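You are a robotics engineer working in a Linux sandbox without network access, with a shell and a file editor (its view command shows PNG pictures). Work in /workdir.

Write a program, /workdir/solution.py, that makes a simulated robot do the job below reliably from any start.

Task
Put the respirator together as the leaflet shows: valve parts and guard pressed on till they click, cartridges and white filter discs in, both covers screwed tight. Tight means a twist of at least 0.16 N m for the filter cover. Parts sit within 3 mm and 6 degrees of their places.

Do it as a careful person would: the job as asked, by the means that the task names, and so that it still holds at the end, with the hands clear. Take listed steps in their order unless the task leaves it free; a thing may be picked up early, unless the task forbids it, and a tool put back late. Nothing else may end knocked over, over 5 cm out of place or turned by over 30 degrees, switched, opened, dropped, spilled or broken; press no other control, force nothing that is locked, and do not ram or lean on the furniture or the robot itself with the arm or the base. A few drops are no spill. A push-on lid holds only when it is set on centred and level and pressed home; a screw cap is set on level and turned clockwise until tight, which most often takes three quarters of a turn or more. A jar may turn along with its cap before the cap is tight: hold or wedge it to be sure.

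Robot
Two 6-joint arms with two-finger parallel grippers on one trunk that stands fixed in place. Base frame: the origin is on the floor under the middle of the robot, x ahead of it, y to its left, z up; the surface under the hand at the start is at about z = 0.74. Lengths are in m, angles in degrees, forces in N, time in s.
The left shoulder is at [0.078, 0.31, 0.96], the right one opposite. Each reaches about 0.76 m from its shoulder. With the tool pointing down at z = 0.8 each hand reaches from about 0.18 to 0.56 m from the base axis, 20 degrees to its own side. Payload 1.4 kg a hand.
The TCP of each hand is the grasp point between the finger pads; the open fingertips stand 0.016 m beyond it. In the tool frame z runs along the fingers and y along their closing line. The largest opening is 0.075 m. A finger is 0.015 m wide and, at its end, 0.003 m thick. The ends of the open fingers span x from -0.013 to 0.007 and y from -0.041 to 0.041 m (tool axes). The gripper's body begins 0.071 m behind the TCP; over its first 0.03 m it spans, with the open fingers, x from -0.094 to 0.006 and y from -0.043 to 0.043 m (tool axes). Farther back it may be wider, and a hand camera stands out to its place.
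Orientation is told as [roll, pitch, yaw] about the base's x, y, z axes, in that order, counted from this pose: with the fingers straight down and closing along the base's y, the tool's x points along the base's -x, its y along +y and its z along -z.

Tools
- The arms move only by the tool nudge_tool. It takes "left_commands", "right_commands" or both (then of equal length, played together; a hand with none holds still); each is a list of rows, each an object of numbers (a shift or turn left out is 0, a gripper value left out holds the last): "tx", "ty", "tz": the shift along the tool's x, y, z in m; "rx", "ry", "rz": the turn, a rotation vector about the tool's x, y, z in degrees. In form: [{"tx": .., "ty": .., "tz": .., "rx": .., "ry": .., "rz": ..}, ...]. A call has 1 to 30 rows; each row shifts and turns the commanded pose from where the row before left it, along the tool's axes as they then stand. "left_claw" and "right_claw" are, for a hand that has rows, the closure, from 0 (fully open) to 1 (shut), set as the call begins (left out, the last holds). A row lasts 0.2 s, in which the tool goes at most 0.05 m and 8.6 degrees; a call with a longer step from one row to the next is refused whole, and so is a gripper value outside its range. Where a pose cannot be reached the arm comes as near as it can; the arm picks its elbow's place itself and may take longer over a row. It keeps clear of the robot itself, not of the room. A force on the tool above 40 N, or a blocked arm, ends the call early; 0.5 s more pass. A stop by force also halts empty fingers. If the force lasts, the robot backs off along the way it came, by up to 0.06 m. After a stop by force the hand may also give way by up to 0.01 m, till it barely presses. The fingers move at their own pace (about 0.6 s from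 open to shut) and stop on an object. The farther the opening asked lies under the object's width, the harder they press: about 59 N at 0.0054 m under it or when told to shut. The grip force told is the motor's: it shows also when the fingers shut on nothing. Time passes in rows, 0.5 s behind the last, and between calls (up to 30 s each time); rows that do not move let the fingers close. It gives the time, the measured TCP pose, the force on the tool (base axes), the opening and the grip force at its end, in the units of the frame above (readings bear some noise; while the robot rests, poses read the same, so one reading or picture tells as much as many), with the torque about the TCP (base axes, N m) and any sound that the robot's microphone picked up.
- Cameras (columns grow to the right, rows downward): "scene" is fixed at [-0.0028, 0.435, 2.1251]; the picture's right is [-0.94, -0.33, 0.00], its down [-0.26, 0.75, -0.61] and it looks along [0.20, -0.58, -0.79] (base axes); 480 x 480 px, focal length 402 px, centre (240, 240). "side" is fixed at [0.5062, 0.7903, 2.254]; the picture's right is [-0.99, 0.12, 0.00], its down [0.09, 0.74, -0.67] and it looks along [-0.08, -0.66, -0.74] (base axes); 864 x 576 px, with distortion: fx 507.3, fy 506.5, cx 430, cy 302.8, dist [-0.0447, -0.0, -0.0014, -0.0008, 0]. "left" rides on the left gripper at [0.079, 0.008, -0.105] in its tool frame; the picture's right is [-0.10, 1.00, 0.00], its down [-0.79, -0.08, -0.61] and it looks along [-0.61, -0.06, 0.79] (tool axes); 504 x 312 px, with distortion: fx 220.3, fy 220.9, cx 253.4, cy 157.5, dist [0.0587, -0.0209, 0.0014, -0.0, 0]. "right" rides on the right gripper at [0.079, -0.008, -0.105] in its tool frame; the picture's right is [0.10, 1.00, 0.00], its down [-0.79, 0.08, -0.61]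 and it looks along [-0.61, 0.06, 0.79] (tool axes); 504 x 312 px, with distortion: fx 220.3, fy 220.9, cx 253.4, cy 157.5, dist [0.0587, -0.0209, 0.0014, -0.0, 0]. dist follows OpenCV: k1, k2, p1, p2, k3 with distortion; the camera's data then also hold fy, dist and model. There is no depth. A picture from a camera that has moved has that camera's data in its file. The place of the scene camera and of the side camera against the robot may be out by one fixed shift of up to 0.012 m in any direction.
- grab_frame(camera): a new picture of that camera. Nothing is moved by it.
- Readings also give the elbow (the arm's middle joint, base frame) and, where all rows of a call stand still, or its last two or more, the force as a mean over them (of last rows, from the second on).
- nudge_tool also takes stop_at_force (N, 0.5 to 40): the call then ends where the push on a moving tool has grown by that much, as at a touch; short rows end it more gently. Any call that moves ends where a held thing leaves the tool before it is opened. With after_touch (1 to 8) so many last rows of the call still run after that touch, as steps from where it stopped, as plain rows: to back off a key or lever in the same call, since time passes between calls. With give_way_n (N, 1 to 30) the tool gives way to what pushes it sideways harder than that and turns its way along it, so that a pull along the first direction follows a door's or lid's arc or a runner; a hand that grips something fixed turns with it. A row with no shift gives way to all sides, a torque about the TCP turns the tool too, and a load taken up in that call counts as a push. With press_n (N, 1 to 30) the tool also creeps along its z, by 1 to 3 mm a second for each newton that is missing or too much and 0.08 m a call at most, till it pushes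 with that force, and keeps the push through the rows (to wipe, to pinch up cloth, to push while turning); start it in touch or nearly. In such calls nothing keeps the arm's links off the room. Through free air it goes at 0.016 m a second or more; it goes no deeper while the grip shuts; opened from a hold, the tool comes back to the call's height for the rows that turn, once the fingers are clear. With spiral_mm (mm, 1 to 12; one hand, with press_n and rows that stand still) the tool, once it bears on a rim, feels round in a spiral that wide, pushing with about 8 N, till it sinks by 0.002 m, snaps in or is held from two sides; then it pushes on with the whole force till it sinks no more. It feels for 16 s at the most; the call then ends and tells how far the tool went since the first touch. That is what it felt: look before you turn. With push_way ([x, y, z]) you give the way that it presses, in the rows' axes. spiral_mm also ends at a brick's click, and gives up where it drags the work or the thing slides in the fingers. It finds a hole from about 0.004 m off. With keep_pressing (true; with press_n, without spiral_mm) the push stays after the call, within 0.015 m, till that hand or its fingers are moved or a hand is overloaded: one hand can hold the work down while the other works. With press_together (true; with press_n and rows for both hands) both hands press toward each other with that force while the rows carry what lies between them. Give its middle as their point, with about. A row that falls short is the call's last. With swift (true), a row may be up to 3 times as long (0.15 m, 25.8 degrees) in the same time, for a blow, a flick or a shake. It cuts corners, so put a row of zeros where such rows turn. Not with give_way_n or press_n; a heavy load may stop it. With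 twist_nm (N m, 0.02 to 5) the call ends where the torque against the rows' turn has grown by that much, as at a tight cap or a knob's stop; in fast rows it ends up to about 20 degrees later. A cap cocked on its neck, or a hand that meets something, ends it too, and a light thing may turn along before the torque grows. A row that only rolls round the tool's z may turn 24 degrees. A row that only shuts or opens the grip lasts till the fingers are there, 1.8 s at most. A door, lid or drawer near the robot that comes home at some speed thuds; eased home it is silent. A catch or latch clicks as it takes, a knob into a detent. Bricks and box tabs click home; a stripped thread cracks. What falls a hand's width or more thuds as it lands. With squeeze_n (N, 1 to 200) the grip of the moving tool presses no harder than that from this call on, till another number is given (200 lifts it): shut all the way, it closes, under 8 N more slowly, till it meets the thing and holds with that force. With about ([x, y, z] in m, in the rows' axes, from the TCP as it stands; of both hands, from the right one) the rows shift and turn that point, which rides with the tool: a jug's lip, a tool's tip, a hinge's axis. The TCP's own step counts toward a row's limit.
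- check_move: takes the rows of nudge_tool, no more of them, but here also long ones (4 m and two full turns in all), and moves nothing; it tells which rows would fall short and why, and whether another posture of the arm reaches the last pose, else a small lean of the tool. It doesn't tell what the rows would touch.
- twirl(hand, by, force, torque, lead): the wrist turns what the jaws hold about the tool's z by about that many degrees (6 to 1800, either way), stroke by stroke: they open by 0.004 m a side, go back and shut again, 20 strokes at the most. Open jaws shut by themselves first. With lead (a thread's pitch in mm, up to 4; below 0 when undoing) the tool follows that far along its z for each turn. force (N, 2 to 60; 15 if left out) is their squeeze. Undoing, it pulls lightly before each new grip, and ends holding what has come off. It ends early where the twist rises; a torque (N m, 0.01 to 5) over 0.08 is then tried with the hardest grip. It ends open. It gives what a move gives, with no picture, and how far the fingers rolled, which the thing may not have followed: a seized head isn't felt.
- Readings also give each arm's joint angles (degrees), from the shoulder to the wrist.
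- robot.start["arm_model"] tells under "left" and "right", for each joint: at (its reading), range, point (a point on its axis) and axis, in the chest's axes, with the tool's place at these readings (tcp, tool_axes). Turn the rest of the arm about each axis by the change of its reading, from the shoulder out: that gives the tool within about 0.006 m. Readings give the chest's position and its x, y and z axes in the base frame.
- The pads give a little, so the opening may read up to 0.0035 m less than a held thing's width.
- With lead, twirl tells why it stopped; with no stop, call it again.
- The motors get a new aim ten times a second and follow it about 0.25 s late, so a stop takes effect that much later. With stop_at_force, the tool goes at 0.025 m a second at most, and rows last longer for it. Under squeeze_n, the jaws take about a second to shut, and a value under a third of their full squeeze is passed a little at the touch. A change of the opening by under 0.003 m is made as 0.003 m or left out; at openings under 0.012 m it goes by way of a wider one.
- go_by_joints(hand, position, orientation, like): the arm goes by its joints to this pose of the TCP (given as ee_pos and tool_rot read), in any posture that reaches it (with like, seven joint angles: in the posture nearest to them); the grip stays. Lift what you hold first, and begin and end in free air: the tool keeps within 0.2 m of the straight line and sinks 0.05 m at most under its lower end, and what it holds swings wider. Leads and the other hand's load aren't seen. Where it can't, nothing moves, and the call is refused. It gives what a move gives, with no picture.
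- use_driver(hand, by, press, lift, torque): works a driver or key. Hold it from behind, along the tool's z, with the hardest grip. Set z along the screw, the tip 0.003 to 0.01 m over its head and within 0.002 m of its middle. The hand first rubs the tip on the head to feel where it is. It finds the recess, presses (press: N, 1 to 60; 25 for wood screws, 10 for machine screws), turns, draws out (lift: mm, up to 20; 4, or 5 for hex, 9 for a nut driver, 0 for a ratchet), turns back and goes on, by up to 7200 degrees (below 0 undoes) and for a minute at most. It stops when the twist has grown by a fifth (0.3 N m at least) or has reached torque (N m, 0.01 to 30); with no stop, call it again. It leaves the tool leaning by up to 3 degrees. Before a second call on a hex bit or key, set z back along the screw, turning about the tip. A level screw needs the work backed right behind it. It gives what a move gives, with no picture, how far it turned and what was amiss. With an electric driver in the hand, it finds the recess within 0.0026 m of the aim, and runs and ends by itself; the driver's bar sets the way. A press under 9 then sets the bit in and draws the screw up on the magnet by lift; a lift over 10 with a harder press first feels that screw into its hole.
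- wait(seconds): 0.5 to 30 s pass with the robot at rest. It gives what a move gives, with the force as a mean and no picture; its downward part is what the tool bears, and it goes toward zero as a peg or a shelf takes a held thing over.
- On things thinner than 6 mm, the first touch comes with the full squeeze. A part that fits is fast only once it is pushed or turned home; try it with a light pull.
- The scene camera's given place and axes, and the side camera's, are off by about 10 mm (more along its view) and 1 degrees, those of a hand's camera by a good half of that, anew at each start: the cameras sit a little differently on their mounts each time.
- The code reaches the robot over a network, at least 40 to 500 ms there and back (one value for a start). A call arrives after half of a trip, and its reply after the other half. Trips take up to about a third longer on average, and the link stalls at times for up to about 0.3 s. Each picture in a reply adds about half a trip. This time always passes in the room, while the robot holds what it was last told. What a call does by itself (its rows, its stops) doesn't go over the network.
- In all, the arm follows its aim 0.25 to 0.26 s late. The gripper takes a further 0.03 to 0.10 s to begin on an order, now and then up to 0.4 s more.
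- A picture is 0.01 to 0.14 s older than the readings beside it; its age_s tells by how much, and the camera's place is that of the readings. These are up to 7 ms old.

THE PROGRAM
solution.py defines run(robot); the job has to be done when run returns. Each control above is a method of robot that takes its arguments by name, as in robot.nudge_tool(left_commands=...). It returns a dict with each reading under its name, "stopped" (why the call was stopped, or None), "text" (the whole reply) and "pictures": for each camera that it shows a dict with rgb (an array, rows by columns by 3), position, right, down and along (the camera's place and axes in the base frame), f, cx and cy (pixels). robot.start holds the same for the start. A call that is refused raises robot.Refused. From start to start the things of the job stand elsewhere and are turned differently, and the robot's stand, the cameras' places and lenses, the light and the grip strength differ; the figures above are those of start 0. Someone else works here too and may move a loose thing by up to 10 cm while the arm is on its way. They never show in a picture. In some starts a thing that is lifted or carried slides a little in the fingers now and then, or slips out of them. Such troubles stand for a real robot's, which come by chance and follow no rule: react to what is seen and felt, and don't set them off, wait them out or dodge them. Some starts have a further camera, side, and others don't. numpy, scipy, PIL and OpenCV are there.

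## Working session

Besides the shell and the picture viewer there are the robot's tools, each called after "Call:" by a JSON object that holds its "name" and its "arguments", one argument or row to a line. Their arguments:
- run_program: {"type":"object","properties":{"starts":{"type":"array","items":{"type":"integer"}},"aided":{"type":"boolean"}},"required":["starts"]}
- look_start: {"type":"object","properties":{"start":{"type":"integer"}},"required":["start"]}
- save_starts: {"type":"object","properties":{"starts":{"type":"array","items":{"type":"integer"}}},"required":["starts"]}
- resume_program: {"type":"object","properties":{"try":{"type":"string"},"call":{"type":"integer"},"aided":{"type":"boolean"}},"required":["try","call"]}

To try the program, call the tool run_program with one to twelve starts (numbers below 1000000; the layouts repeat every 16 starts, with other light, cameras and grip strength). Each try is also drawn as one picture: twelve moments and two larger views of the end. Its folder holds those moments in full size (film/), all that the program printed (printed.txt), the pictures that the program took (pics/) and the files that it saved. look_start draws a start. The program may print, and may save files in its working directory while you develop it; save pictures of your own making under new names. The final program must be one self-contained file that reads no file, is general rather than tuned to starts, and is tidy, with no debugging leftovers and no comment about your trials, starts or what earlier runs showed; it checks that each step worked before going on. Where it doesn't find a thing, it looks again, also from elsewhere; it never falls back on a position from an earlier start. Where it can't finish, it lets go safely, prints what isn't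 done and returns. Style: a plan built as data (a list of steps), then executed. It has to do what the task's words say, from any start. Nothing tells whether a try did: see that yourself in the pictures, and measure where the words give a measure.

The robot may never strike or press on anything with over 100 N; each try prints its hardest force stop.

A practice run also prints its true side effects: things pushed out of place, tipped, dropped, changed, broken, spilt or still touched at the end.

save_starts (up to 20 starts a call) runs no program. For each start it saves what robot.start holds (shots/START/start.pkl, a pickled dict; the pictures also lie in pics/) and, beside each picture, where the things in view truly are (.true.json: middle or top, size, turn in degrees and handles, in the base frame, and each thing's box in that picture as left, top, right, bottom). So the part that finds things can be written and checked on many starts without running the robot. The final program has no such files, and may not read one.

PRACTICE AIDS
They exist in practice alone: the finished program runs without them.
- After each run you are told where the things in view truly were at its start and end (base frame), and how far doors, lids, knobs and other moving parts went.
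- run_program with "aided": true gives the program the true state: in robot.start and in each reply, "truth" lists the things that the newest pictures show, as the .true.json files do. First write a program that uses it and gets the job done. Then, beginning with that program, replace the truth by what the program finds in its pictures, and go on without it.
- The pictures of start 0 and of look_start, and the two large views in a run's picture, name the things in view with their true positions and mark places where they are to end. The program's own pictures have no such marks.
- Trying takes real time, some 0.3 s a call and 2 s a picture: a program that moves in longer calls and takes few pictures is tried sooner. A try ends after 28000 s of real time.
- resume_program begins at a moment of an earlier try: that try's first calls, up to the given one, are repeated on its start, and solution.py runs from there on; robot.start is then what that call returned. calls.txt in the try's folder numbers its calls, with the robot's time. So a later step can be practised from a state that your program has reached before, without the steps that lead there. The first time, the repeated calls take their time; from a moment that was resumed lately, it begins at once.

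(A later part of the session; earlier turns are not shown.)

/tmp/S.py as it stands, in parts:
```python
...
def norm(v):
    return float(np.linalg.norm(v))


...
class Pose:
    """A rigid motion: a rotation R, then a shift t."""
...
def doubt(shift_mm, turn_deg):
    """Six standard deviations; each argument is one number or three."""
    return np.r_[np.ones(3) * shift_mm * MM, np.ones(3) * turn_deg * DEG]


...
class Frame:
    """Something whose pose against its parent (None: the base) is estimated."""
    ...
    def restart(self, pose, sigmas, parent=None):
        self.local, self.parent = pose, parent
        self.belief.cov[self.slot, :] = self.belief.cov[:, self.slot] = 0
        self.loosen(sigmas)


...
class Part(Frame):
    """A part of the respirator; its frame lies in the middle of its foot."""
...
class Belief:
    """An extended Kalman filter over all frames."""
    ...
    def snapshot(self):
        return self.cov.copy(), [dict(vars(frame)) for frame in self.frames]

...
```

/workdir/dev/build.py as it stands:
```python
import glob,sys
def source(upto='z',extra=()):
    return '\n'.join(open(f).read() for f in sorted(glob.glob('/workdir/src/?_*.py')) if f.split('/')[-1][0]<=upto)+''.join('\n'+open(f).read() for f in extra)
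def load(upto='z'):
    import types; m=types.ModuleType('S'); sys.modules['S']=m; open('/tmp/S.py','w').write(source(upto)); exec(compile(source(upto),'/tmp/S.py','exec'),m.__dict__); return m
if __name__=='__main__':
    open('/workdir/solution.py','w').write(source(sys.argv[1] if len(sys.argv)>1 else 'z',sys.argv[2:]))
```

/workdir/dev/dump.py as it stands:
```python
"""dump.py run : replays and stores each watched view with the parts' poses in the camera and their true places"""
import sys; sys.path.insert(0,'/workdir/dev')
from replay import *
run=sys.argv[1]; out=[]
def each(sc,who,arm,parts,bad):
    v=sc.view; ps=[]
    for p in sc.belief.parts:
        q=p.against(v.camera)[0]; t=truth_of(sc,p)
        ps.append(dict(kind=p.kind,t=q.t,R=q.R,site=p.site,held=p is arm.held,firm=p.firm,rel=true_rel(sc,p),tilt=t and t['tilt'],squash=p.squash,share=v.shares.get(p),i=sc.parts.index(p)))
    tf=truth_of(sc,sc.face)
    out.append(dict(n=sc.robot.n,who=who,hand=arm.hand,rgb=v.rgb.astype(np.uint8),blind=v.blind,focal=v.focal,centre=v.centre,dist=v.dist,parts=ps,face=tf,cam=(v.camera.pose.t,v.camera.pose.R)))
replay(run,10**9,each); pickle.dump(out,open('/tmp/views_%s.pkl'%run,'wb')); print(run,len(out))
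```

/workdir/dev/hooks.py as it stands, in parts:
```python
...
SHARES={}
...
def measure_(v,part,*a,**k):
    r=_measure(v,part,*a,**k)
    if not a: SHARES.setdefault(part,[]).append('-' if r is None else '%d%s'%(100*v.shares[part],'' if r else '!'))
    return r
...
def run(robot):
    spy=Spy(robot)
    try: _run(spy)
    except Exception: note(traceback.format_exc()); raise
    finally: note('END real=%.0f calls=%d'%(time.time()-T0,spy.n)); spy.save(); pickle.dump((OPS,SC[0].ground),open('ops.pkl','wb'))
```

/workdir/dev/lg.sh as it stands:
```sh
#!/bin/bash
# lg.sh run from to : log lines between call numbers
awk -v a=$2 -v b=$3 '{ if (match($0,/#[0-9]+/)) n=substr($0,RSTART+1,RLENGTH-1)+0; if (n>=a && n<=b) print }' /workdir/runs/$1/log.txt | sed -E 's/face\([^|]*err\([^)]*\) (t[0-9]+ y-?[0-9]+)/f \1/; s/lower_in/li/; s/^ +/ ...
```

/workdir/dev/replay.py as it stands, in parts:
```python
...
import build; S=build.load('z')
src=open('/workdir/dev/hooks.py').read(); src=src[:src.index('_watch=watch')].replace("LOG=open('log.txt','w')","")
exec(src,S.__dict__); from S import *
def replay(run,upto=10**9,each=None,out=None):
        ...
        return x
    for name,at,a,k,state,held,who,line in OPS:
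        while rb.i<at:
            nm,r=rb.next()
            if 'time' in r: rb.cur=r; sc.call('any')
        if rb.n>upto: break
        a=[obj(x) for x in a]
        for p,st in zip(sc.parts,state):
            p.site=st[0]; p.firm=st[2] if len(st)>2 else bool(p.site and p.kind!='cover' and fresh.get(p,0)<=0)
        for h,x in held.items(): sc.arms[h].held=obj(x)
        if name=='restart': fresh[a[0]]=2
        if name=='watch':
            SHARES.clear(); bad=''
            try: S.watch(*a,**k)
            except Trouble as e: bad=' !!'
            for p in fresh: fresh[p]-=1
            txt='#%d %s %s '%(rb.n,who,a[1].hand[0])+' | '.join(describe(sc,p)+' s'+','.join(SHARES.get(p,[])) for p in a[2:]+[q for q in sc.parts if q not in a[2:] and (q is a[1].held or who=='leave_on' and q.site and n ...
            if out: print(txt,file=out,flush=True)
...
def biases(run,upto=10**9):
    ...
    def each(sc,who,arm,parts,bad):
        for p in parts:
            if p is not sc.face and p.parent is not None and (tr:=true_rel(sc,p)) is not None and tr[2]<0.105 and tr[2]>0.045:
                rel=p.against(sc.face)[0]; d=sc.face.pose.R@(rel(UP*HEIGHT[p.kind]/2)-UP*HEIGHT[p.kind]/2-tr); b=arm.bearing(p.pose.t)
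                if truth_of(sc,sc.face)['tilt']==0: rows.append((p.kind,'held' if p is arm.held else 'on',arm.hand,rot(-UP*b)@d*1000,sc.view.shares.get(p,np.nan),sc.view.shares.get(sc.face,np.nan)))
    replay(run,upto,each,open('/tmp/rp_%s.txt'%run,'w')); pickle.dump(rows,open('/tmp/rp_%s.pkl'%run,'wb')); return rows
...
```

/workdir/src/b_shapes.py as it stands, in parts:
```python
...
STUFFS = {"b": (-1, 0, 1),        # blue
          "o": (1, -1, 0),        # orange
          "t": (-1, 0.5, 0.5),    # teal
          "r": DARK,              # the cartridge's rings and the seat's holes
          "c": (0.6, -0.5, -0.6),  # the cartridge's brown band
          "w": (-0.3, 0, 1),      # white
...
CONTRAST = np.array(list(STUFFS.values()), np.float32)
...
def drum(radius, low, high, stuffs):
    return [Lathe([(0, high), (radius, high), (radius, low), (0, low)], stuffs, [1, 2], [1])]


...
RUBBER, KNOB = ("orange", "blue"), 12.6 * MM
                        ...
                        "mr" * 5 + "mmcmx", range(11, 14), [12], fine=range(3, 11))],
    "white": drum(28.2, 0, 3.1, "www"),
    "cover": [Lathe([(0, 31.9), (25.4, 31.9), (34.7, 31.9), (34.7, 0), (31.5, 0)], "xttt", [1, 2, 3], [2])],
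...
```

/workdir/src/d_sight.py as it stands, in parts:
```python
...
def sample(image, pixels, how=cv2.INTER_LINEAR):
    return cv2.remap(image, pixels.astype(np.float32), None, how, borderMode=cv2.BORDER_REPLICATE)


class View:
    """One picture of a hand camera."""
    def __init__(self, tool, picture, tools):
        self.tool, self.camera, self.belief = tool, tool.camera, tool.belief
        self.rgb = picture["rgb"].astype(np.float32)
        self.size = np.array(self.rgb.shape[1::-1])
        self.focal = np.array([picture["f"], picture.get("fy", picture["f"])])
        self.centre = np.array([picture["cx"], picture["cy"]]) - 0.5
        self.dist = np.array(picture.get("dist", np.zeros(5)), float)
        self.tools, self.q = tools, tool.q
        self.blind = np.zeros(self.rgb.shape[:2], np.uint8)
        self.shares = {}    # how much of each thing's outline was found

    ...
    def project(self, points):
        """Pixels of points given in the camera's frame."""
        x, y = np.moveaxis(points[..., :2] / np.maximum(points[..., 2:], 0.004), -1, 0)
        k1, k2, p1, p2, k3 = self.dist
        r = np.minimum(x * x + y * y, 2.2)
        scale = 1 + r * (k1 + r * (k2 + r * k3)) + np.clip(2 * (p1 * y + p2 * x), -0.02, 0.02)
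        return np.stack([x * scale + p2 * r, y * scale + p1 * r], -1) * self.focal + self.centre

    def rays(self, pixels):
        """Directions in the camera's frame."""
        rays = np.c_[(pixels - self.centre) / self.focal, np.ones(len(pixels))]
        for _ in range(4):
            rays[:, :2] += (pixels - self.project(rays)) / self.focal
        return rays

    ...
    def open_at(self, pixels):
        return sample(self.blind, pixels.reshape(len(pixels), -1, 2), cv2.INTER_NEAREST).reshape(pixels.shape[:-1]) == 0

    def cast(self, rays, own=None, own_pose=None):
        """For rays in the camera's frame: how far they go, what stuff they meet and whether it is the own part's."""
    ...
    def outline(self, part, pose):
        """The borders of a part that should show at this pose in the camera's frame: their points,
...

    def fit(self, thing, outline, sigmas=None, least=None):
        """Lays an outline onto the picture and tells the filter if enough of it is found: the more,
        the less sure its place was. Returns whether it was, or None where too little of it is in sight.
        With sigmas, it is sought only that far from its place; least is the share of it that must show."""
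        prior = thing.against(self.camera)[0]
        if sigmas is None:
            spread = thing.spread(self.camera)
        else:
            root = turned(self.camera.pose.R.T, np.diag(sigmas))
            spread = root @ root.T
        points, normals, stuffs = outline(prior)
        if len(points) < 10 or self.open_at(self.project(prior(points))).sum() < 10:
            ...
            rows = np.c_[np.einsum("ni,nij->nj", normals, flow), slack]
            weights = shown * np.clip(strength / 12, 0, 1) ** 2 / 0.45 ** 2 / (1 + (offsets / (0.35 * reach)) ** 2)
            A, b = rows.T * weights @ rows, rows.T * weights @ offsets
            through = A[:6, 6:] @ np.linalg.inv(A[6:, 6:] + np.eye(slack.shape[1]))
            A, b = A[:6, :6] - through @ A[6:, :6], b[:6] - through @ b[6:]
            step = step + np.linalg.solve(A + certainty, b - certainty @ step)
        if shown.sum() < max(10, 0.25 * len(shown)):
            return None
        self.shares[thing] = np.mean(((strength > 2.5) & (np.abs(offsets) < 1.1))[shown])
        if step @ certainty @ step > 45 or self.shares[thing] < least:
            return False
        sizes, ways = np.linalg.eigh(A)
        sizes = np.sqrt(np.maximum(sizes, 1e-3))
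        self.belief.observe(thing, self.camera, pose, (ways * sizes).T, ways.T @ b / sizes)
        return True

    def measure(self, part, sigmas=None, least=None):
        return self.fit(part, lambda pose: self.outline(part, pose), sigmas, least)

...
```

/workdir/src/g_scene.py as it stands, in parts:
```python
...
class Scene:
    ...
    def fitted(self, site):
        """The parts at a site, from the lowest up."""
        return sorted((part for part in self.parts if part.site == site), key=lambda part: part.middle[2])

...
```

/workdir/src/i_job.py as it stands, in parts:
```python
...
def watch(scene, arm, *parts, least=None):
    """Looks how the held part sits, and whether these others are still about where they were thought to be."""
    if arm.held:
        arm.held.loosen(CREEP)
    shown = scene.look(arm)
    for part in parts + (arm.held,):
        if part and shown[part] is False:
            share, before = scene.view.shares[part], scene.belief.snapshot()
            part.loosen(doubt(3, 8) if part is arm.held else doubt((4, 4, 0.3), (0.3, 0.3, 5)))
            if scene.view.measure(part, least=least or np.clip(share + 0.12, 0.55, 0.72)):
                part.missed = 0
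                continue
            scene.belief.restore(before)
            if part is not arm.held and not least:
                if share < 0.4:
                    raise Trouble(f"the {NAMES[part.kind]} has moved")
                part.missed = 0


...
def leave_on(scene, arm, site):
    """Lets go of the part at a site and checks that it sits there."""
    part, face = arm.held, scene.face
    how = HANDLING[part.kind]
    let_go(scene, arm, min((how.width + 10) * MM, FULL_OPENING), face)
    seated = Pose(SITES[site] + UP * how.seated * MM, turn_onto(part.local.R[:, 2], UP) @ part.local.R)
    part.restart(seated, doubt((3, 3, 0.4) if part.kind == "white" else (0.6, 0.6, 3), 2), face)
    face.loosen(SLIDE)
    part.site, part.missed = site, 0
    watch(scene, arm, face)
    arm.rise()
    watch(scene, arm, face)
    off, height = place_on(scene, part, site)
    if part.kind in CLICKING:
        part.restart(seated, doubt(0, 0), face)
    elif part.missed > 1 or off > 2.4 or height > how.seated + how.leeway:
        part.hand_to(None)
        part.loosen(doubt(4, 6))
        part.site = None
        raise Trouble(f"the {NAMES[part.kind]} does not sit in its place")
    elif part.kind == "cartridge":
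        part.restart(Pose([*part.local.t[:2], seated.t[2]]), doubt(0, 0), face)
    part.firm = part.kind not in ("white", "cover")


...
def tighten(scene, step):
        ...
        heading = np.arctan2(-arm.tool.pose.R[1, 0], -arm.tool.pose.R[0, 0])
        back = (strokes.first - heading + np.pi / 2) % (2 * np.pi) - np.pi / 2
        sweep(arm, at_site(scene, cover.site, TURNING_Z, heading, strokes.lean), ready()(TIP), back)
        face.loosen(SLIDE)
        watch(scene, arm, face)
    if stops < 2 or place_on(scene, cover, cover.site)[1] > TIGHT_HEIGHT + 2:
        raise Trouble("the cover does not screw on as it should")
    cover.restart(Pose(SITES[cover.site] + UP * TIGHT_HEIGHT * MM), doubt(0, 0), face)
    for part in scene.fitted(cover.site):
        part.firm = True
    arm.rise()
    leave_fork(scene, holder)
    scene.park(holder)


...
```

View /workdir/dev/a.png

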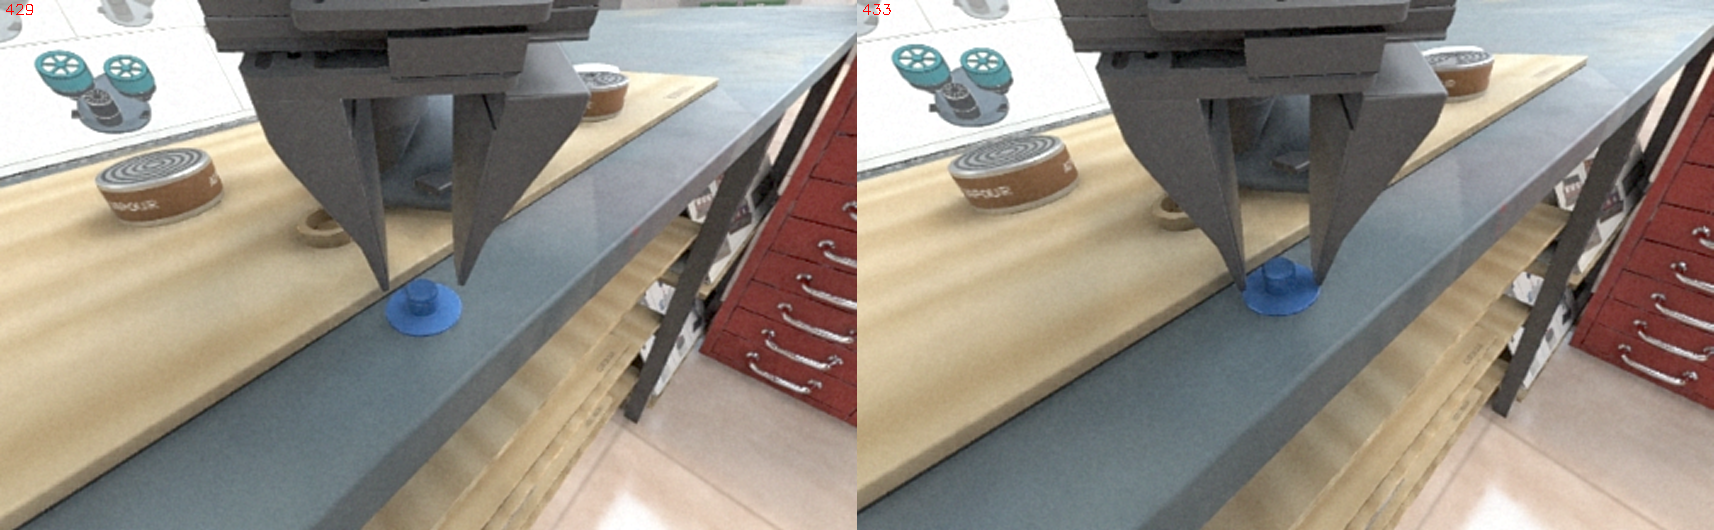

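```bash
cd /workdir; for s in 16 18 21 22 23; do grep -E "leave_on.*whit" runs/030_start$s/log.txt | sed -E 's/face\([^|]*err\([^)]*\) (t[0-9]+ y-?[0-9]+)/f \1/' | awk 'NR%2==0' | head -2 | cut -c1-230; done; bash dev/lg.sh 030_start16 568 660 160
```

```text
#549 leave_on:1577 r f t0 y-73 s83 | whit on(0.4 -0.3 93.3) t5.2 true(0.1 0.4 92.0) t0 s100 F(-0 -0 -2) w65.7
#589 leave_on:1577 l f t0 y-73 s71 | whit on(0.8 -0.9 93.5) t2.0 true(0.9 0.2 92.0) t0 s91 | whit on(0.9 -1.1 94.4) t4.5 true(0.1 0.4 92.0) t0 s100 F(-3 5 -3) w66.0
#695 leave_on:1577 r f t0 y90 s90 | whit on(-0.7 0.7 93.3) t3.7 true(-1.0 2.0 92.0) t0 s100 F(0 -0 -3) w66.0
#735 leave_on:1577 l f t0 y90 s82 | whit on(0.3 0.7 93.7) t4.2 true(-1.0 0.0 92.0) t0 s93 | whit on(-0.7 0.5 93.1) t3.7 true(-1.0 2.0 92.0) t0 s38!,38! F(-0 0 -1) w66.0
#695 leave_on:1577 r f t0 y-100 s80 | whit on(-0.1 0.5 93.6) t1.0 true(0.1 -0.5 92.0) t0 s97 F(0 -0 -3) w66.4
#732 leave_on:1577 l f t0 y-100 s71 | whit on(-0.6 -1.8 93.6) t4.4 true(-0.6 0.7 92.0) t0 s85 | whit on(0.5 0.2 94.7) t1.8 true(0.1 -0.5 92.0) t0 s85 F(0 -0 -2) w65.5
#580 leave_on:1577 l f t0 y-115 s83 | whit on(1.1 -0.5 93.3) t5.9 true(0.4 -0.2 92.0) t0 s93 F(0 1 -3) w66.1
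#621 leave_on:1577 r f t0 y-115 s77 | whit on(0.9 -1.1 94.0) t4.6 true(0.4 -0.2 92.0) t0 s61 | whit on(1.1 -0.6 93.3) t4.8 true(0.2 0.3 92.0) t0 s98 F(-0 0 -2) w66.0
#635 leave_on:1577 r f t0 y87 s90 | whit on(-0.8 0.9 93.3) t3.7 true(-0.7 1.5 92.0) t0 s100 F(-1 -1 -2) w66.2
#677 leave_on:1577 l f t0 y87 s83 | whit on(0.3 1.1 93.4) t5.5 true(-0.5 0.5 92.0) t0 s96 | whit on(-1.3 0.8 93.9) t3.6 true(-0.7 1.5 92.0) t0 s72 F(-3 3 -3) w66.2
#568 take:1438 l whit(403 209 813) t0 err(3 3 3) t0 s85 F(-1 1 -2) w56.1
>> #568 li second cup in hand(0.8 -0.3 12.8)(-9 4 -57) t=678 real=1019
#571 li:1499 l f t0 y-73 s86 | whit on(1.6 -2.1 147.0) t0.2 true(1.9 -0.1 147.0) t0 s81 F(-6 8 -2) w56.1
#573 li:1502 l f t0 y-73 s81 | whit on(3.7 0.3 121.5) t1.4 true(3.7 2.5 121.0) t1 s89 F(3 -3 -0) w56.1
#575 li:1502 l f t0 y-73 s71 | whit on(2.0 2.5 107.3) t1.8 true(2.1 4.0 107.0) t2 s87 F(0 -0 2) w56.1
 trim (-3.2 1.2 -10.3) -> (0.4 0.2 1.7) 4
#580 li:1508 l f t0 y-73 s61 | whit on(0.2 -0.2 95.3) t0.7 true(-0.0 0.5 95.0) t1 s86 F(-1 2 -0) w56.1
 trim (0.2 0.2 -1.8) -> (0.2 0.7 -1.1) 3
#584 li:1514 l f t0 y-73 s61 | whit on(1.4 -0.4 94.7) t0.8 true(0.9 0.2 94.0) t1 s87 F(-2 4 1) w56.1
 #585 relax F(-3.5 4.3 -1.8) Tz 0.01 moved(-0.1 -0.0 0.5) yaw 0 w56.1 g6
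#587 leave_on:1575 l f t0 y-73 s65 | whit on(0.8 -0.8 93.5) t1.6 true(0.9 0.2 92.0) t0 s89 | whit on(0.9 -1.1 94.4) t4.6 true(0.1 0.4 92.0) t0 s89 F(1 -1 0) w66
#589 leave_on:1577 l f t0 y-73 s71 | whit on(0.8 -0.9 93.5) t2.0 true(0.9 0.2 92.0) t0 s91 | whit on(0.9 -1.1 94.4) t4.5 true(0.1 0.4 92.0) t0 s100 F(-3 5 -3) w
>> #589 fit set one cover on t=700 real=1057
>> #590 take left cover lean 8 turn 0 cost 6.8 t=700 real=1059
#592 take:1421 l cove(533 283 764) t1 err(2 6 -1) t0 s96 F(-9 -0 -2) w75.0
#594 take:1424 l cove(533 283 764) t1 err(2 6 -1) t0 s93 F(6 -1 1) w75.0
#596 take:1424 l cove(533 283 764) t1 err(2 6 -1) t0 s87 F(-6 -0 2) w75.0
 trim (-2.1 -0.8 -4.8) -> (0.2 -0.2 0.1) 1
#598 take:1426 l cove(533 283 764) t1 err(2 6 -1) t0 s86 F(-2 1 -0) w75.0
 trim (0.3 -0.1 -6.1) -> (-0.1 -0.1 0.5) 1
 trim (-0.2 -0.0 -5.7) -> (-0.9 0.0 -1.9) 3
 trim (-0.9 0.1 -8.2) -> (-0.6 0.1 -3.0) 2
 trim (-0.6 0.2 -9.2) -> (-0.8 0.2 -1.0) 2
#607 take:1429 l cove(533 283 764) t1 err(2 6 -1) t0 s72 F(-1 1 1) w75.0
 #608 close_on F(-3.3 0.7 1.5) Tz -0.04 moved(-0.5 -0.1 -0.4) yaw -0 w68.5 g28
#609 take:1436 l cove(533 283 765) t1 err(2 5 -0) t0 s73 F(-3 1 2) w68.5
#611 take:1438 l cove(530 283 813) t1 err(2 5 0) t1 s71 F(1 -1 -1) w68.5
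>> #611 li second cup in hand(2.9 0.1 27.4)(-7 -0 -57) t=727 real=1085
#614 li:1499 l f t0 y-73 s65 | cove on(-0.6 -3.0 126.9) t0.6 true(-0.6 -1.4 127.5) t0 y55 s78 F(6 -6 2) w68.5
#616 li:1502 l f t0 y-73 s67 | cove on(1.8 -0.6 120.8) t0.8 true(1.2 1.2 120.5) t1 y56 s76 F(4 -4 1) w68.5
#618 li:1502 l f t0 y-73 s60 | cove on(1.0 -0.6 106.0) t0.9 true(0.9 0.2 105.5) t1 y56 s80 F(6 -5 0) w68.5
 trim (0.2 1.2 -4.0) -> (0.0 -0.2 -1.1) 1
#620 li:1508 l f t0 y-73 s63 | cove on(-0.1 0.1 103.2) t1.3 true(0.3 1.5 102.5) t1 y56 s83 F(-4 4 -0) w68.5
 trim (-0.2 -0.2 -5.6) -> (0.9 -0.3 3.0) 3
#624 li:1514 l f t0 y-73 s52!,52!,87 | cove on(-10.9 -8.7 94.4) t1.7 true(-1.0 0.8 93.5) t1 y56 s81 F(3 -4 -0) w68.5
 trim (10.3 -9.4 -1.3) -> (0.8 -0.5 -0.6) 3
#628 li:1514 l f t0 y-73 s54 | cove on(1.9 -0.1 92.0) t1.3 true(10.3 6.8 93.5) t3 y56 s78 F(-5 5 -1) w68.5
 trim (-0.2 1.9 -3.2) -> (0.6 0.3 -1.4) 3
#632 li:1514 l f t0 y-73 s53 | cove on(1.5 -0.8 90.2) t0.8 true(9.0 6.1 93.5) t2 y56 s78 F(-4 5 2) w68.5
 trim (0.5 1.6 -5.8) -> (0.1 1.8 -5.3) 3
#636 li:1514 l f t0 y-73 s49!,49!,51! | cove on(1.5 -0.6 89.8) t0.9 true(9.0 6.1 92.5) t1 y56 s82 F(-0 2 5) w68.5
#638 li:1521 l f t0 y-73 s54 | cove on(1.4 -0.4 89.4) t0.7 true(9.0 6.1 92.5) t1 y56 s78 F(-1 1 4) w68.5
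 #639 relax F(-1.8 2.3 -0.0) Tz 0.00 moved(0.5 -0.5 1.0) yaw -0 w68.5 g29
 trim (-0.4 1.9 11.6) -> (-0.1 0.3 0.7) 7
#647 li:1508 l f t0 y-73 s56 | cove on(-0.6 -0.7 100.2) t0.7 true(7.1 6.7 102.5) t2 y56 s76 F(-1 2 -2) w68.5
 trim (0.8 -0.5 1.8) -> (-0.2 0.2 0.5) 5
#653 li:1508 l f t0 y-73 s59 | cove on(-0.1 -0.1 101.0) t0.8 true(8.3 7.4 103.5) t2 y56 s77 F(-4 5 -2) w68.5
 trim (0.1 -0.1 -3.4) -> (0.1 0.2 0.0) 3
#657 li:1514 l f t0 y-73 s60 | cove on(0.2 -0.0 97.3) t0.6 true(9.3 7.1 100.5) t2 y56 s80 F(-3 1 0) w68.5
 trim (-0.0 0.2 -4.1) -> (-0.2 0.4 0.8) 1
#659 li:1514 l f t0 y-73 s54 | cove on(0.6 0.3 92.2) t0.5 true(9.3 7.1 95.5) t2 y56 s77 F(-4 5 -1) w68.5
 trim (-0.4 0.6 -3.4) -> (0.2 0.7 -0.8) 3
```

```bash
cd /workdir; OMP_NUM_THREADS=1 python3 dev/ov.py 030_start16 2 1.8 589 618 620 624 && echo ok
```

```text
ok
```

View /workdir/dev/a.png

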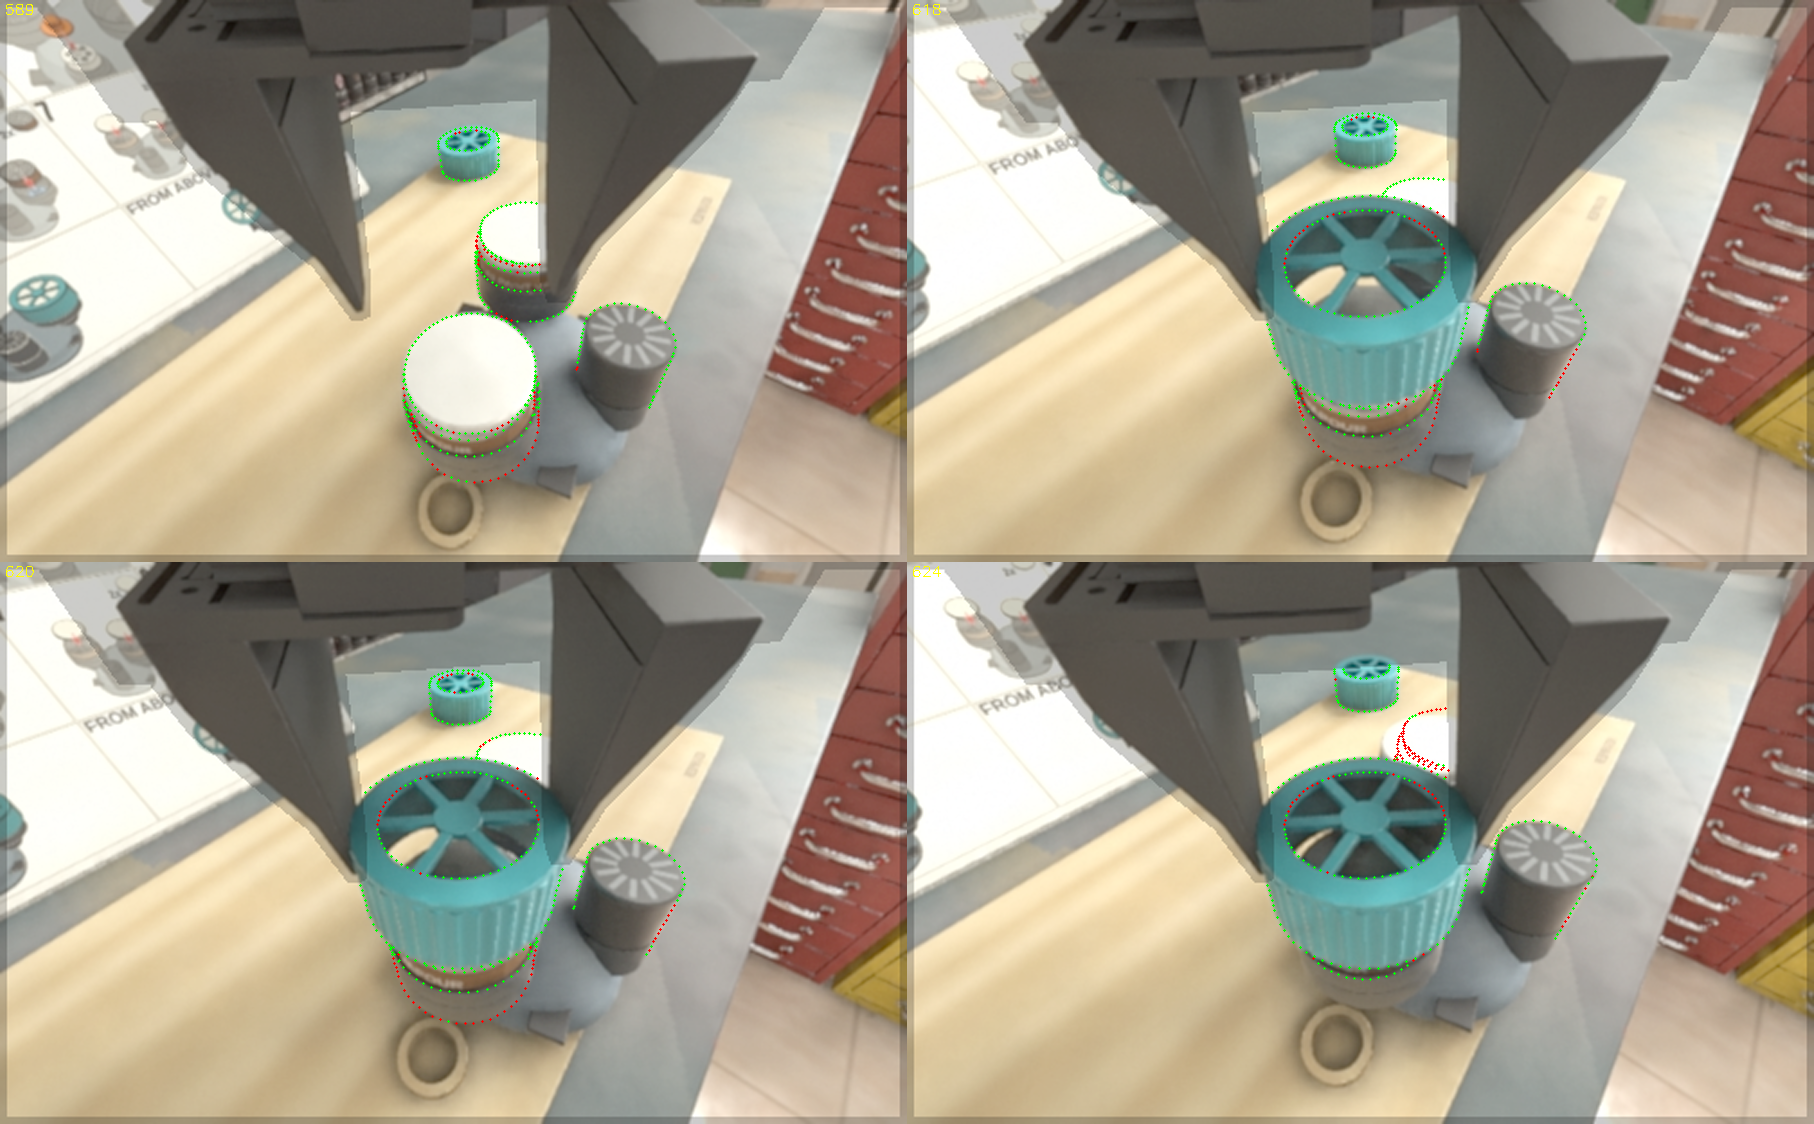

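```bash
cd /workdir; python3 - <<'EOF'
import cv2,numpy as np,pickle
a=cv2.imread('dev/a.png'); L=pickle.load(open('runs/030_start16/log.pkl','rb'))
p=list(L[620][2]['pictures'].values())[0]['rgb']; im=cv2.imdecode(np.frombuffer(p,np.uint8),1)[::-1,::-1]
c1=cv2.resize(a[562+340:562+500,360:720],None,fx=2.5,fy=2.5,interpolation=cv2.INTER_NEAREST)
c2=cv2.resize(im[189:278,200:400],(900,400),interpolation=cv2.INTER_CUBIC)
cv2.imwrite('dev/a.png',np.hstack([c1,c2]))
print(im[247:264,243,::-1].tolist())
EOF
```

```text
[[78, 68, 53], [80, 70, 54], [81, 70, 53], [80, 69, 53], [80, 69, 52], [80, 68, 49], [82, 68, 47], [88, 73, 49], [90, 74, 49], [90, 74, 49], [85, 70, 45], [70, 56, 34], [57, 44, 25], [54, 42, 24], [54, 42, 26], [56, 44, 28], [59, 48, 30]]
```

View /workdir/dev/a.png

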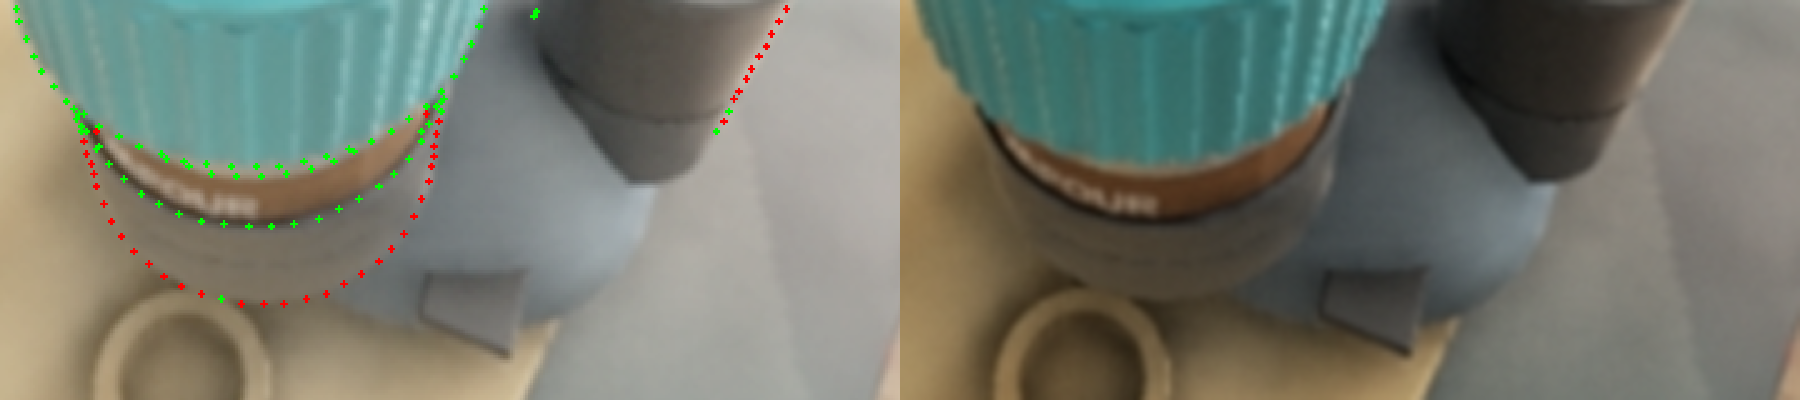

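```bash
cd /workdir; python3 - <<'EOF'
def sub(path,old,new,count=1):
    s=open(path).read(); assert old in s,(path,old); open(path,'w').write(s.replace(old,new,count))
sub('src/b_shapes.py','"white": drum(28.2, 0, 3.1, "www")','"white": drum(28.2, -0.9, 3.2, "www")')
sub('src/d_sight.py','self.shares = {}    # how much of each thing\'s outline was found','self.found = {}     # for each thing, which points of its outline were found')
sub('src/d_sight.py','''        self.shares[thing] = np.mean(((strength > 2.5) & (np.abs(offsets) < 1.1))[shown])
        if step @ certainty @ step > 45 or self.shares[thing] < least:
''','''        found = self.found[thing] = ((strength > 2.5) & (np.abs(offsets) < 1.1))[shown]
        if step @ certainty @ step > 45 or found.mean() < least or found.sum() < count:
''')
sub('src/d_sight.py','def fit(self, thing, outline, sigmas=None, least=None):','def fit(self, thing, outline, sigmas=None, least=None, count=0):')
sub('src/d_sight.py','''With sigmas, it is sought only that far from its place; least is the share of it that must show."""''','''With sigmas, it is sought only that far from its place; least and count are the share and the
        number of its points that must be found."""''')
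sub('src/d_sight.py','''    def measure(self, part, sigmas=None, least=None):
        return self.fit(part, lambda pose: self.outline(part, pose), sigmas, least)''','''    def measure(self, part, *demands, **more):
        return self.fit(part, lambda pose: self.outline(part, pose), *demands, **more)''')
sub('src/i_job.py','share, before = scene.view.shares[part], scene.belief.snapshot()','found, before = scene.view.found[part], scene.belief.snapshot()')
sub('src/i_job.py','if scene.view.measure(part, least=least or np.clip(share + 0.12, 0.55, 0.72)):','if scene.view.measure(part, least=least or 0.58, count=1.15 * found.sum()):')
sub('src/i_job.py','if share < 0.4:','if found.mean() < 0.4:')
sub('src/i_job.py','''    elif part.kind == "cartridge":
        part.restart(Pose([*part.local.t[:2], seated.t[2]]), doubt(0, 0), face)
    part.firm = part.kind not in ("white", "cover")
''','''    elif part.kind != "cover":
        part.restart(Pose([*part.local.t[:2], seated.t[2]]), doubt(0, 0), face)
    part.firm = part.kind != "cover"
''')
sub('src/i_job.py','''    for part in scene.fitted(cover.site):
        part.firm = True
''','''    cover.firm = True
''')
sub('dev/hooks.py',"if not a: SHARES.setdefault(part,[]).append('-' if r is None else '%d%s'%(100*v.shares[part],'' if r else '!'))","if not a: SHARES.setdefault(part,[]).append('-' if r is None else '%d%s'%(100*v.found[part].mean(),'' if r else '!'))")
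r='dev/replay.py'
sub(r,"            p.site=st[0]; p.firm=st[2] if len(st)>2 else bool(p.site and p.kind!='cover' and fresh.get(p,0)<=0)\n","""            was=p.firm; p.site=st[0]; p.firm=st[2] if len(st)>2 else bool(p.site and p.kind!='cover' and fresh.get(p,0)<=0)
            if p.kind=='white' and p.site and not p.firm and (was or who not in('leave_on','let_go')):
                p.firm=True
                if not was: p.restart(Pose([*p.local.t[:2],0.0935]),doubt(0,0),sc.face)
""")
sub(r,"sc.view.shares.get(p,np.nan),sc.view.shares.get(sc.face,np.nan)","np.mean(sc.view.found.get(p,np.nan)),np.mean(sc.view.found.get(sc.face,np.nan))")
sub('dev/dump.py','share=v.shares.get(p)','share=np.mean(v.found.get(p,np.nan))')
sub('dev/dump.py',"replay(run,10**9,each)","replay(run,int(sys.argv[2]),each,open('/tmp/rp_%s.txt'%run,'w'))")
EOF
for s in 16 18 21 22 23; do echo $s $(grep -E '^>>.*(cover|tighten|catch)' runs/030_start$s/log.txt | awk '{print $2 $3}' | head -14 | tr '\n' ' '); done
export OMP_NUM_THREADS=1; time (python3 dev/dump.py 030_start16 700 & python3 dev/dump.py 030_start22 840; wait; python3 dev/dump.py 030_start21 1050 & python3 dev/dump.py 030_start23 1070; wait; python3 dev/dump.py 030_start18 900 & python3 dev/dump.py 029_start4 985; wait)
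```

```text
16 #589fit #590take #760recover #761fit #1000recover #1001fit #1251recover #1252fit #1337catch_thread #1341recover #1343tighten #1379recover #1384tighten #1522recover
18 #735fit #737take #1054recover #1055fit #1407recover #1408fit #1450catch_thread #1456tighten #1624fit #1626take #2102recover #2103fit #2121fit #2122take
21 #255recover #487recover #732fit #733take #817catch_thread #823tighten #900recover #905tighten #1002recover #1007tighten #1039recover #1044tighten #1096recover #1098tighten
22 #621fit #623take #687catch_thread #693tighten #805recover #810tighten #815recover #815tighten #819recover #819tighten #823recover #823tighten #827recover #827tighten
23 #32recover #36recover #40recover #173recover #677fit #678take #912catch_thread #918tighten #1060recover #1065tighten #1115recover #1116tighten #1217recover #1222tighten
030_start16 203
030_start22 219
030_start23 280
030_start21 264
030_start18 247
029_start4 264
real	1m54.901s
user	3m32.174s
sys	0m4.441s
```

```bash
cd /workdir; cat > dev/contr.py <<'EOF'
import sys,pickle; sys.path.insert(0,'/workdir/dev')
import build; S=build.load('z'); from S import *
G={}
for run in('029_start4','030_start16','030_start18','030_start21','030_start22','030_start23'):
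  for v in pickle.load(open('/tmp/views_%s.pkl'%run,'rb'))[::2]:
    if run=='030_start16' and v['n']>622: continue
    w=View.__new__(View); b=Belief(); w.belief=b; w.camera=Frame(b,Pose(),np.zeros(6)); w.rgb=v['rgb'].astype(np.float32); w.size=np.array(w.rgb.shape[1::-1]); w.blind=v['blind']; w.focal,w.centre,w.dist=v['focal'],v['centre'],v['dist']
    ps=[]
    for q in v['parts']:
        x=Part(b,q['kind']); x.seen=1; x.local=Pose(q['t'],q['R']); ps.append(x)
    for x,q in zip(ps,v['parts']):
        sh=v['parts'][0]['share'] if q['firm'] else q['share']
        if not sh>0.5 or q['t'][2]>0.3 or (q['held'] and q['kind'] in RUBBER): continue
        pose=x.pose; X,n,s=w.outline(x,pose)
        if len(X)<10: continue
        px=w.project(pose(X)); ok=w.open_at(px); px,n,s=px[ok],n[ok],s[ok]
        if len(px)<10: continue
        other=w.cast(w.rays(px+.3*n))[1]; offs=np.arange(-3,3.01,.25); prof=sample(w.rgb,px[:,None]+offs[:,None]*n[:,None],cv2.INTER_CUBIC)
        g=-4*gaussian_filter1d(prof,2.5,axis=1,order=1,mode='nearest')
        for a,o,gg in zip(s,other,g): G.setdefault(list(STUFFS)[a]+list(STUFFS)[o],[]).append((int(run.split('start')[1]),gg))
pickle.dump({k:(np.array([r for r,_ in v]),np.array([g for _,g in v],np.float32)) for k,v in G.items()},open('/tmp/G.pkl','wb'))
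EOF
export OMP_NUM_THREADS=1; time python3 dev/contr.py; cat > dev/contr2.py <<'EOF'
import sys,pickle; sys.path.insert(0,'/workdir/dev')
import build; S=build.load('z'); from S import *
G=pickle.load(open('/tmp/G.pkl','rb'))
def score(f):
    pk=(f[:,1:-1]>f[:,:-2])&(f[:,1:-1]>=f[:,2:]); f=np.where(pk,f[:,1:-1],0); off=np.arange(-2.75,2.8,.25)
    sc=f*np.exp(-.5*(off/1.5)**2); i=sc.argmax(1); st=f[np.arange(len(f)),i]
    return (st>2.5)&(np.abs(off[i])<1.1),st,off[i]
dirs=np.array([d for d in product((-1,-.66,-.33,0,.33,.66,1),repeat=3) if 0.55<norm(d)<1.45])
for k,(r,g) in sorted(G.items(),key=lambda kv:-len(kv[1][0])):
    if len(r)<300 or k[0]==k[1]: continue
    g=g[::max(1,len(g)//4000)]; r=r[::max(1,len(r)//4000)]; cur=g@CONTRAST[list(STUFFS).index(k[0])]; ok,st,off=score(cur)
    res=[score(g@d)[0].mean() for d in dirs]; bi=np.argmax(res); o1=score(g@dirs[bi])
    res2=[score(np.maximum(cur,g@d))[0].mean() for d in dirs]; b2=np.argmax(res2); o2=score(np.maximum(cur,g@dirs[b2]))
    mag=score(np.linalg.norm(g,axis=2)*.58)
    print(k,len(G[k][0]),'now %.2f off %.2f sd %.2f'%(ok.mean(),off[ok].mean(),off[ok].std()),'| best',dirs[bi],'%.2f off %.2f'%(res[bi],o1[2][o1[0]].mean()),'| plus',dirs[b2],'%.2f off %.2f sd %.2f'%(res2[b2],o2[2][o2[0]].mean(),o2[2][o2[0]].std()),'| mag %.2f'%mag[0].mean())
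EOF
python3 dev/contr2.py
```

```text
rm 98111 now 0.97 off 0.08 sd 0.27 | best [-0.33 -1.   -0.66] 0.98 off 0.08 | plus [-0.66  1.    0.  ] 0.98 off 0.08 sd 0.27 | mag 0.97
kx 46888 now 0.86 off -0.01 sd 0.45 | best [-0.66 -1.    0.33] 0.87 off -0.01 | plus [0. 0. 1.] 0.89 off -0.01 sd 0.46 | mag 0.89
tx 34026 now 0.86 off -0.02 sd 0.43 | best [-1.    0.33  0.66] 0.86 off -0.01 | plus [ 0.66  0.66 -0.33] 0.89 off -0.06 sd 0.44 | mag 0.88
nk 29957 now 0.74 off 0.10 sd 0.54 | best [ 0.   -0.66 -1.  ] 0.75 off 0.10 | plus [ 0.66 -0.33  1.  ] 0.78 off 0.10 sd 0.54 | mag 0.78
kd 23780 now 0.65 off 0.02 sd 0.53 | best [ 0.66 -0.66 -1.  ] 0.68 off 0.03 | plus [ 1.    0.66 -0.66] 0.74 off 0.07 sd 0.54 | mag 0.73
cm 17171 now 0.63 off -0.06 sd 0.57 | best [ 1.   -0.66 -0.66] 0.66 off -0.10 | plus [ 1.  0. -1.] 0.69 off -0.04 sd 0.56 | mag 0.65
wx 15887 now 0.89 off -0.06 sd 0.42 | best [-0.66  0.    1.  ] 0.90 off -0.04 | plus [ 0.33 -1.    0.33] 0.91 off -0.05 sd 0.42 | mag 0.90
mx 11756 now 0.80 off 0.03 sd 0.55 | best [-0.66  0.    1.  ] 0.86 off -0.03 | plus [-0.66 -0.33  1.  ] 0.92 off -0.30 sd 0.47 | mag 0.75
ck 5977 now 0.74 off 0.24 sd 0.52 | best [ 1.   -0.66 -0.66] 0.79 off 0.11 | plus [ 0.66  0.33 -1.  ] 0.84 off 0.08 sd 0.55 | mag 0.65
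rw 5259 now 0.95 off 0.04 sd 0.28 | best [-1.   -0.66 -0.33] 0.95 off 0.04 | plus [-1.   -0.66 -0.33] 0.95 off 0.04 sd 0.28 | mag 0.95
wm 4831 now 0.64 off 0.15 sd 0.54 | best [0.66 1.   0.33] 0.65 off 0.12 | plus [ 0.33 -0.66 -1.  ] 0.69 off 0.14 sd 0.54 | mag 0.69
cx 3879 now 0.63 off 0.19 sd 0.54 | best [ 0.33 -1.   -0.66] 0.66 off 0.21 | plus [ 0.66 -1.    0.66] 0.81 off 0.05 sd 0.56 | mag 0.79
wk 3784 now 0.93 off 0.16 sd 0.40 | best [ 0.66  1.   -0.33] 0.94 off 0.17 | plus [ 1.    0.33 -0.66] 0.94 off 0.16 sd 0.40 | mag 0.94
cn 3342 now 0.16 off -0.14 sd 0.71 | best [ 1.    0.   -0.66] 0.82 off 0.17 | plus [ 1.    0.33 -0.66] 0.82 off 0.16 sd 0.57 | mag 0.75
bx 2862 now 0.98 off -0.03 sd 0.36 | best [-1.  0.  1.] 0.98 off -0.03 | plus [-1.   -0.33 -0.33] 0.98 off -0.02 sd 0.37 | mag 0.97
nx 2324 now 0.90 off -0.09 sd 0.39 | best [ 0.66 -1.    0.  ] 0.93 off -0.05 | plus [ 0.66 -1.   -0.66] 0.92 off -0.08 sd 0.39 | mag 0.91
tk 2261 now 0.95 off -0.12 sd 0.41 | best [-0.66  0.33  0.33] 0.95 off -0.12 | plus [ 0.    0.33 -1.  ] 0.96 off -0.12 sd 0.41 | mag 0.91
td 1932 now 0.95 off -0.06 sd 0.40 | best [-0.66  0.66  0.33] 0.95 off 0.02 | plus [0.66 0.33 0.66] 0.96 off 0.03 sd 0.41 | mag 0.95
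wd 1520 now 0.77 off 0.16 sd 0.33 | best [ 1.    0.   -0.33] 0.95 off 0.08 | plus [ 1.    0.   -0.33] 0.95 off 0.09 sd 0.34 | mag 0.93
bn 1253 now 0.94 off 0.10 sd 0.47 | best [-1.    0.33  0.66] 0.94 off 0.09 | plus [0.66 0.   0.  ] 0.94 off 0.09 sd 0.47 | mag 0.91
ox 1053 now 0.98 off -0.11 sd 0.32 | best [ 0.66 -1.    0.33] 0.99 off 0.00 | plus [-0.33 -1.    0.66] 0.99 off -0.10 sd 0.34 | mag 0.97
km 940 now 0.72 off 0.10 sd 0.52 | best [-0.33  0.66 -1.  ] 0.72 off 0.12 | plus [0. 0. 1.] 0.82 off 0.00 sd 0.53 | mag 0.81
nm 672 now 0.86 off -0.00 sd 0.45 | best [ 0.66 -0.66 -0.33] 0.89 off -0.01 | plus [ 0.66 -0.66 -1.  ] 0.88 off -0.01 sd 0.45 | mag 0.83
bk 648 now 0.82 off -0.04 sd 0.48 | best [-1.    0.    0.66] 0.90 off 0.04 | plus [-1.    0.    0.66] 0.90 off 0.04 sd 0.47 | mag 0.77
tc 513 now 0.97 off -0.34 sd 0.36 | best [-1.    0.66  0.66] 0.98 off -0.22 | plus [-0.66  0.    1.  ] 0.98 off -0.21 sd 0.39 | mag 0.91
md 507 now 0.80 off -0.04 sd 0.55 | best [0.66 0.33 0.  ] 0.88 off -0.03 | plus [ 1.    0.   -0.66] 0.90 off -0.01 sd 0.49 | mag 0.89
wn 369 now 0.99 off 0.25 sd 0.33 | best [-0.66  0.    1.  ] 0.99 off 0.23 | plus [-1. -1.  0.] 0.99 off 0.25 sd 0.33 | mag 0.99
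ow 368 now 0.88 off 0.01 sd 0.35 | best [ 0.33 -0.33 -1.  ] 0.95 off -0.27 | plus [ 0.66  0.   -1.  ] 0.92 off -0.23 sd 0.38 | mag 0.83
cw 313 now 0.96 off -0.05 sd 0.48 | best [ 0.33  0.   -0.66] 0.97 off -0.09 | plus [ 0.66 -0.33 -1.  ] 0.97 off -0.06 sd 0.48 | mag 0.94
real	0m22.740s
user	0m21.722s
sys	0m0.543s
```

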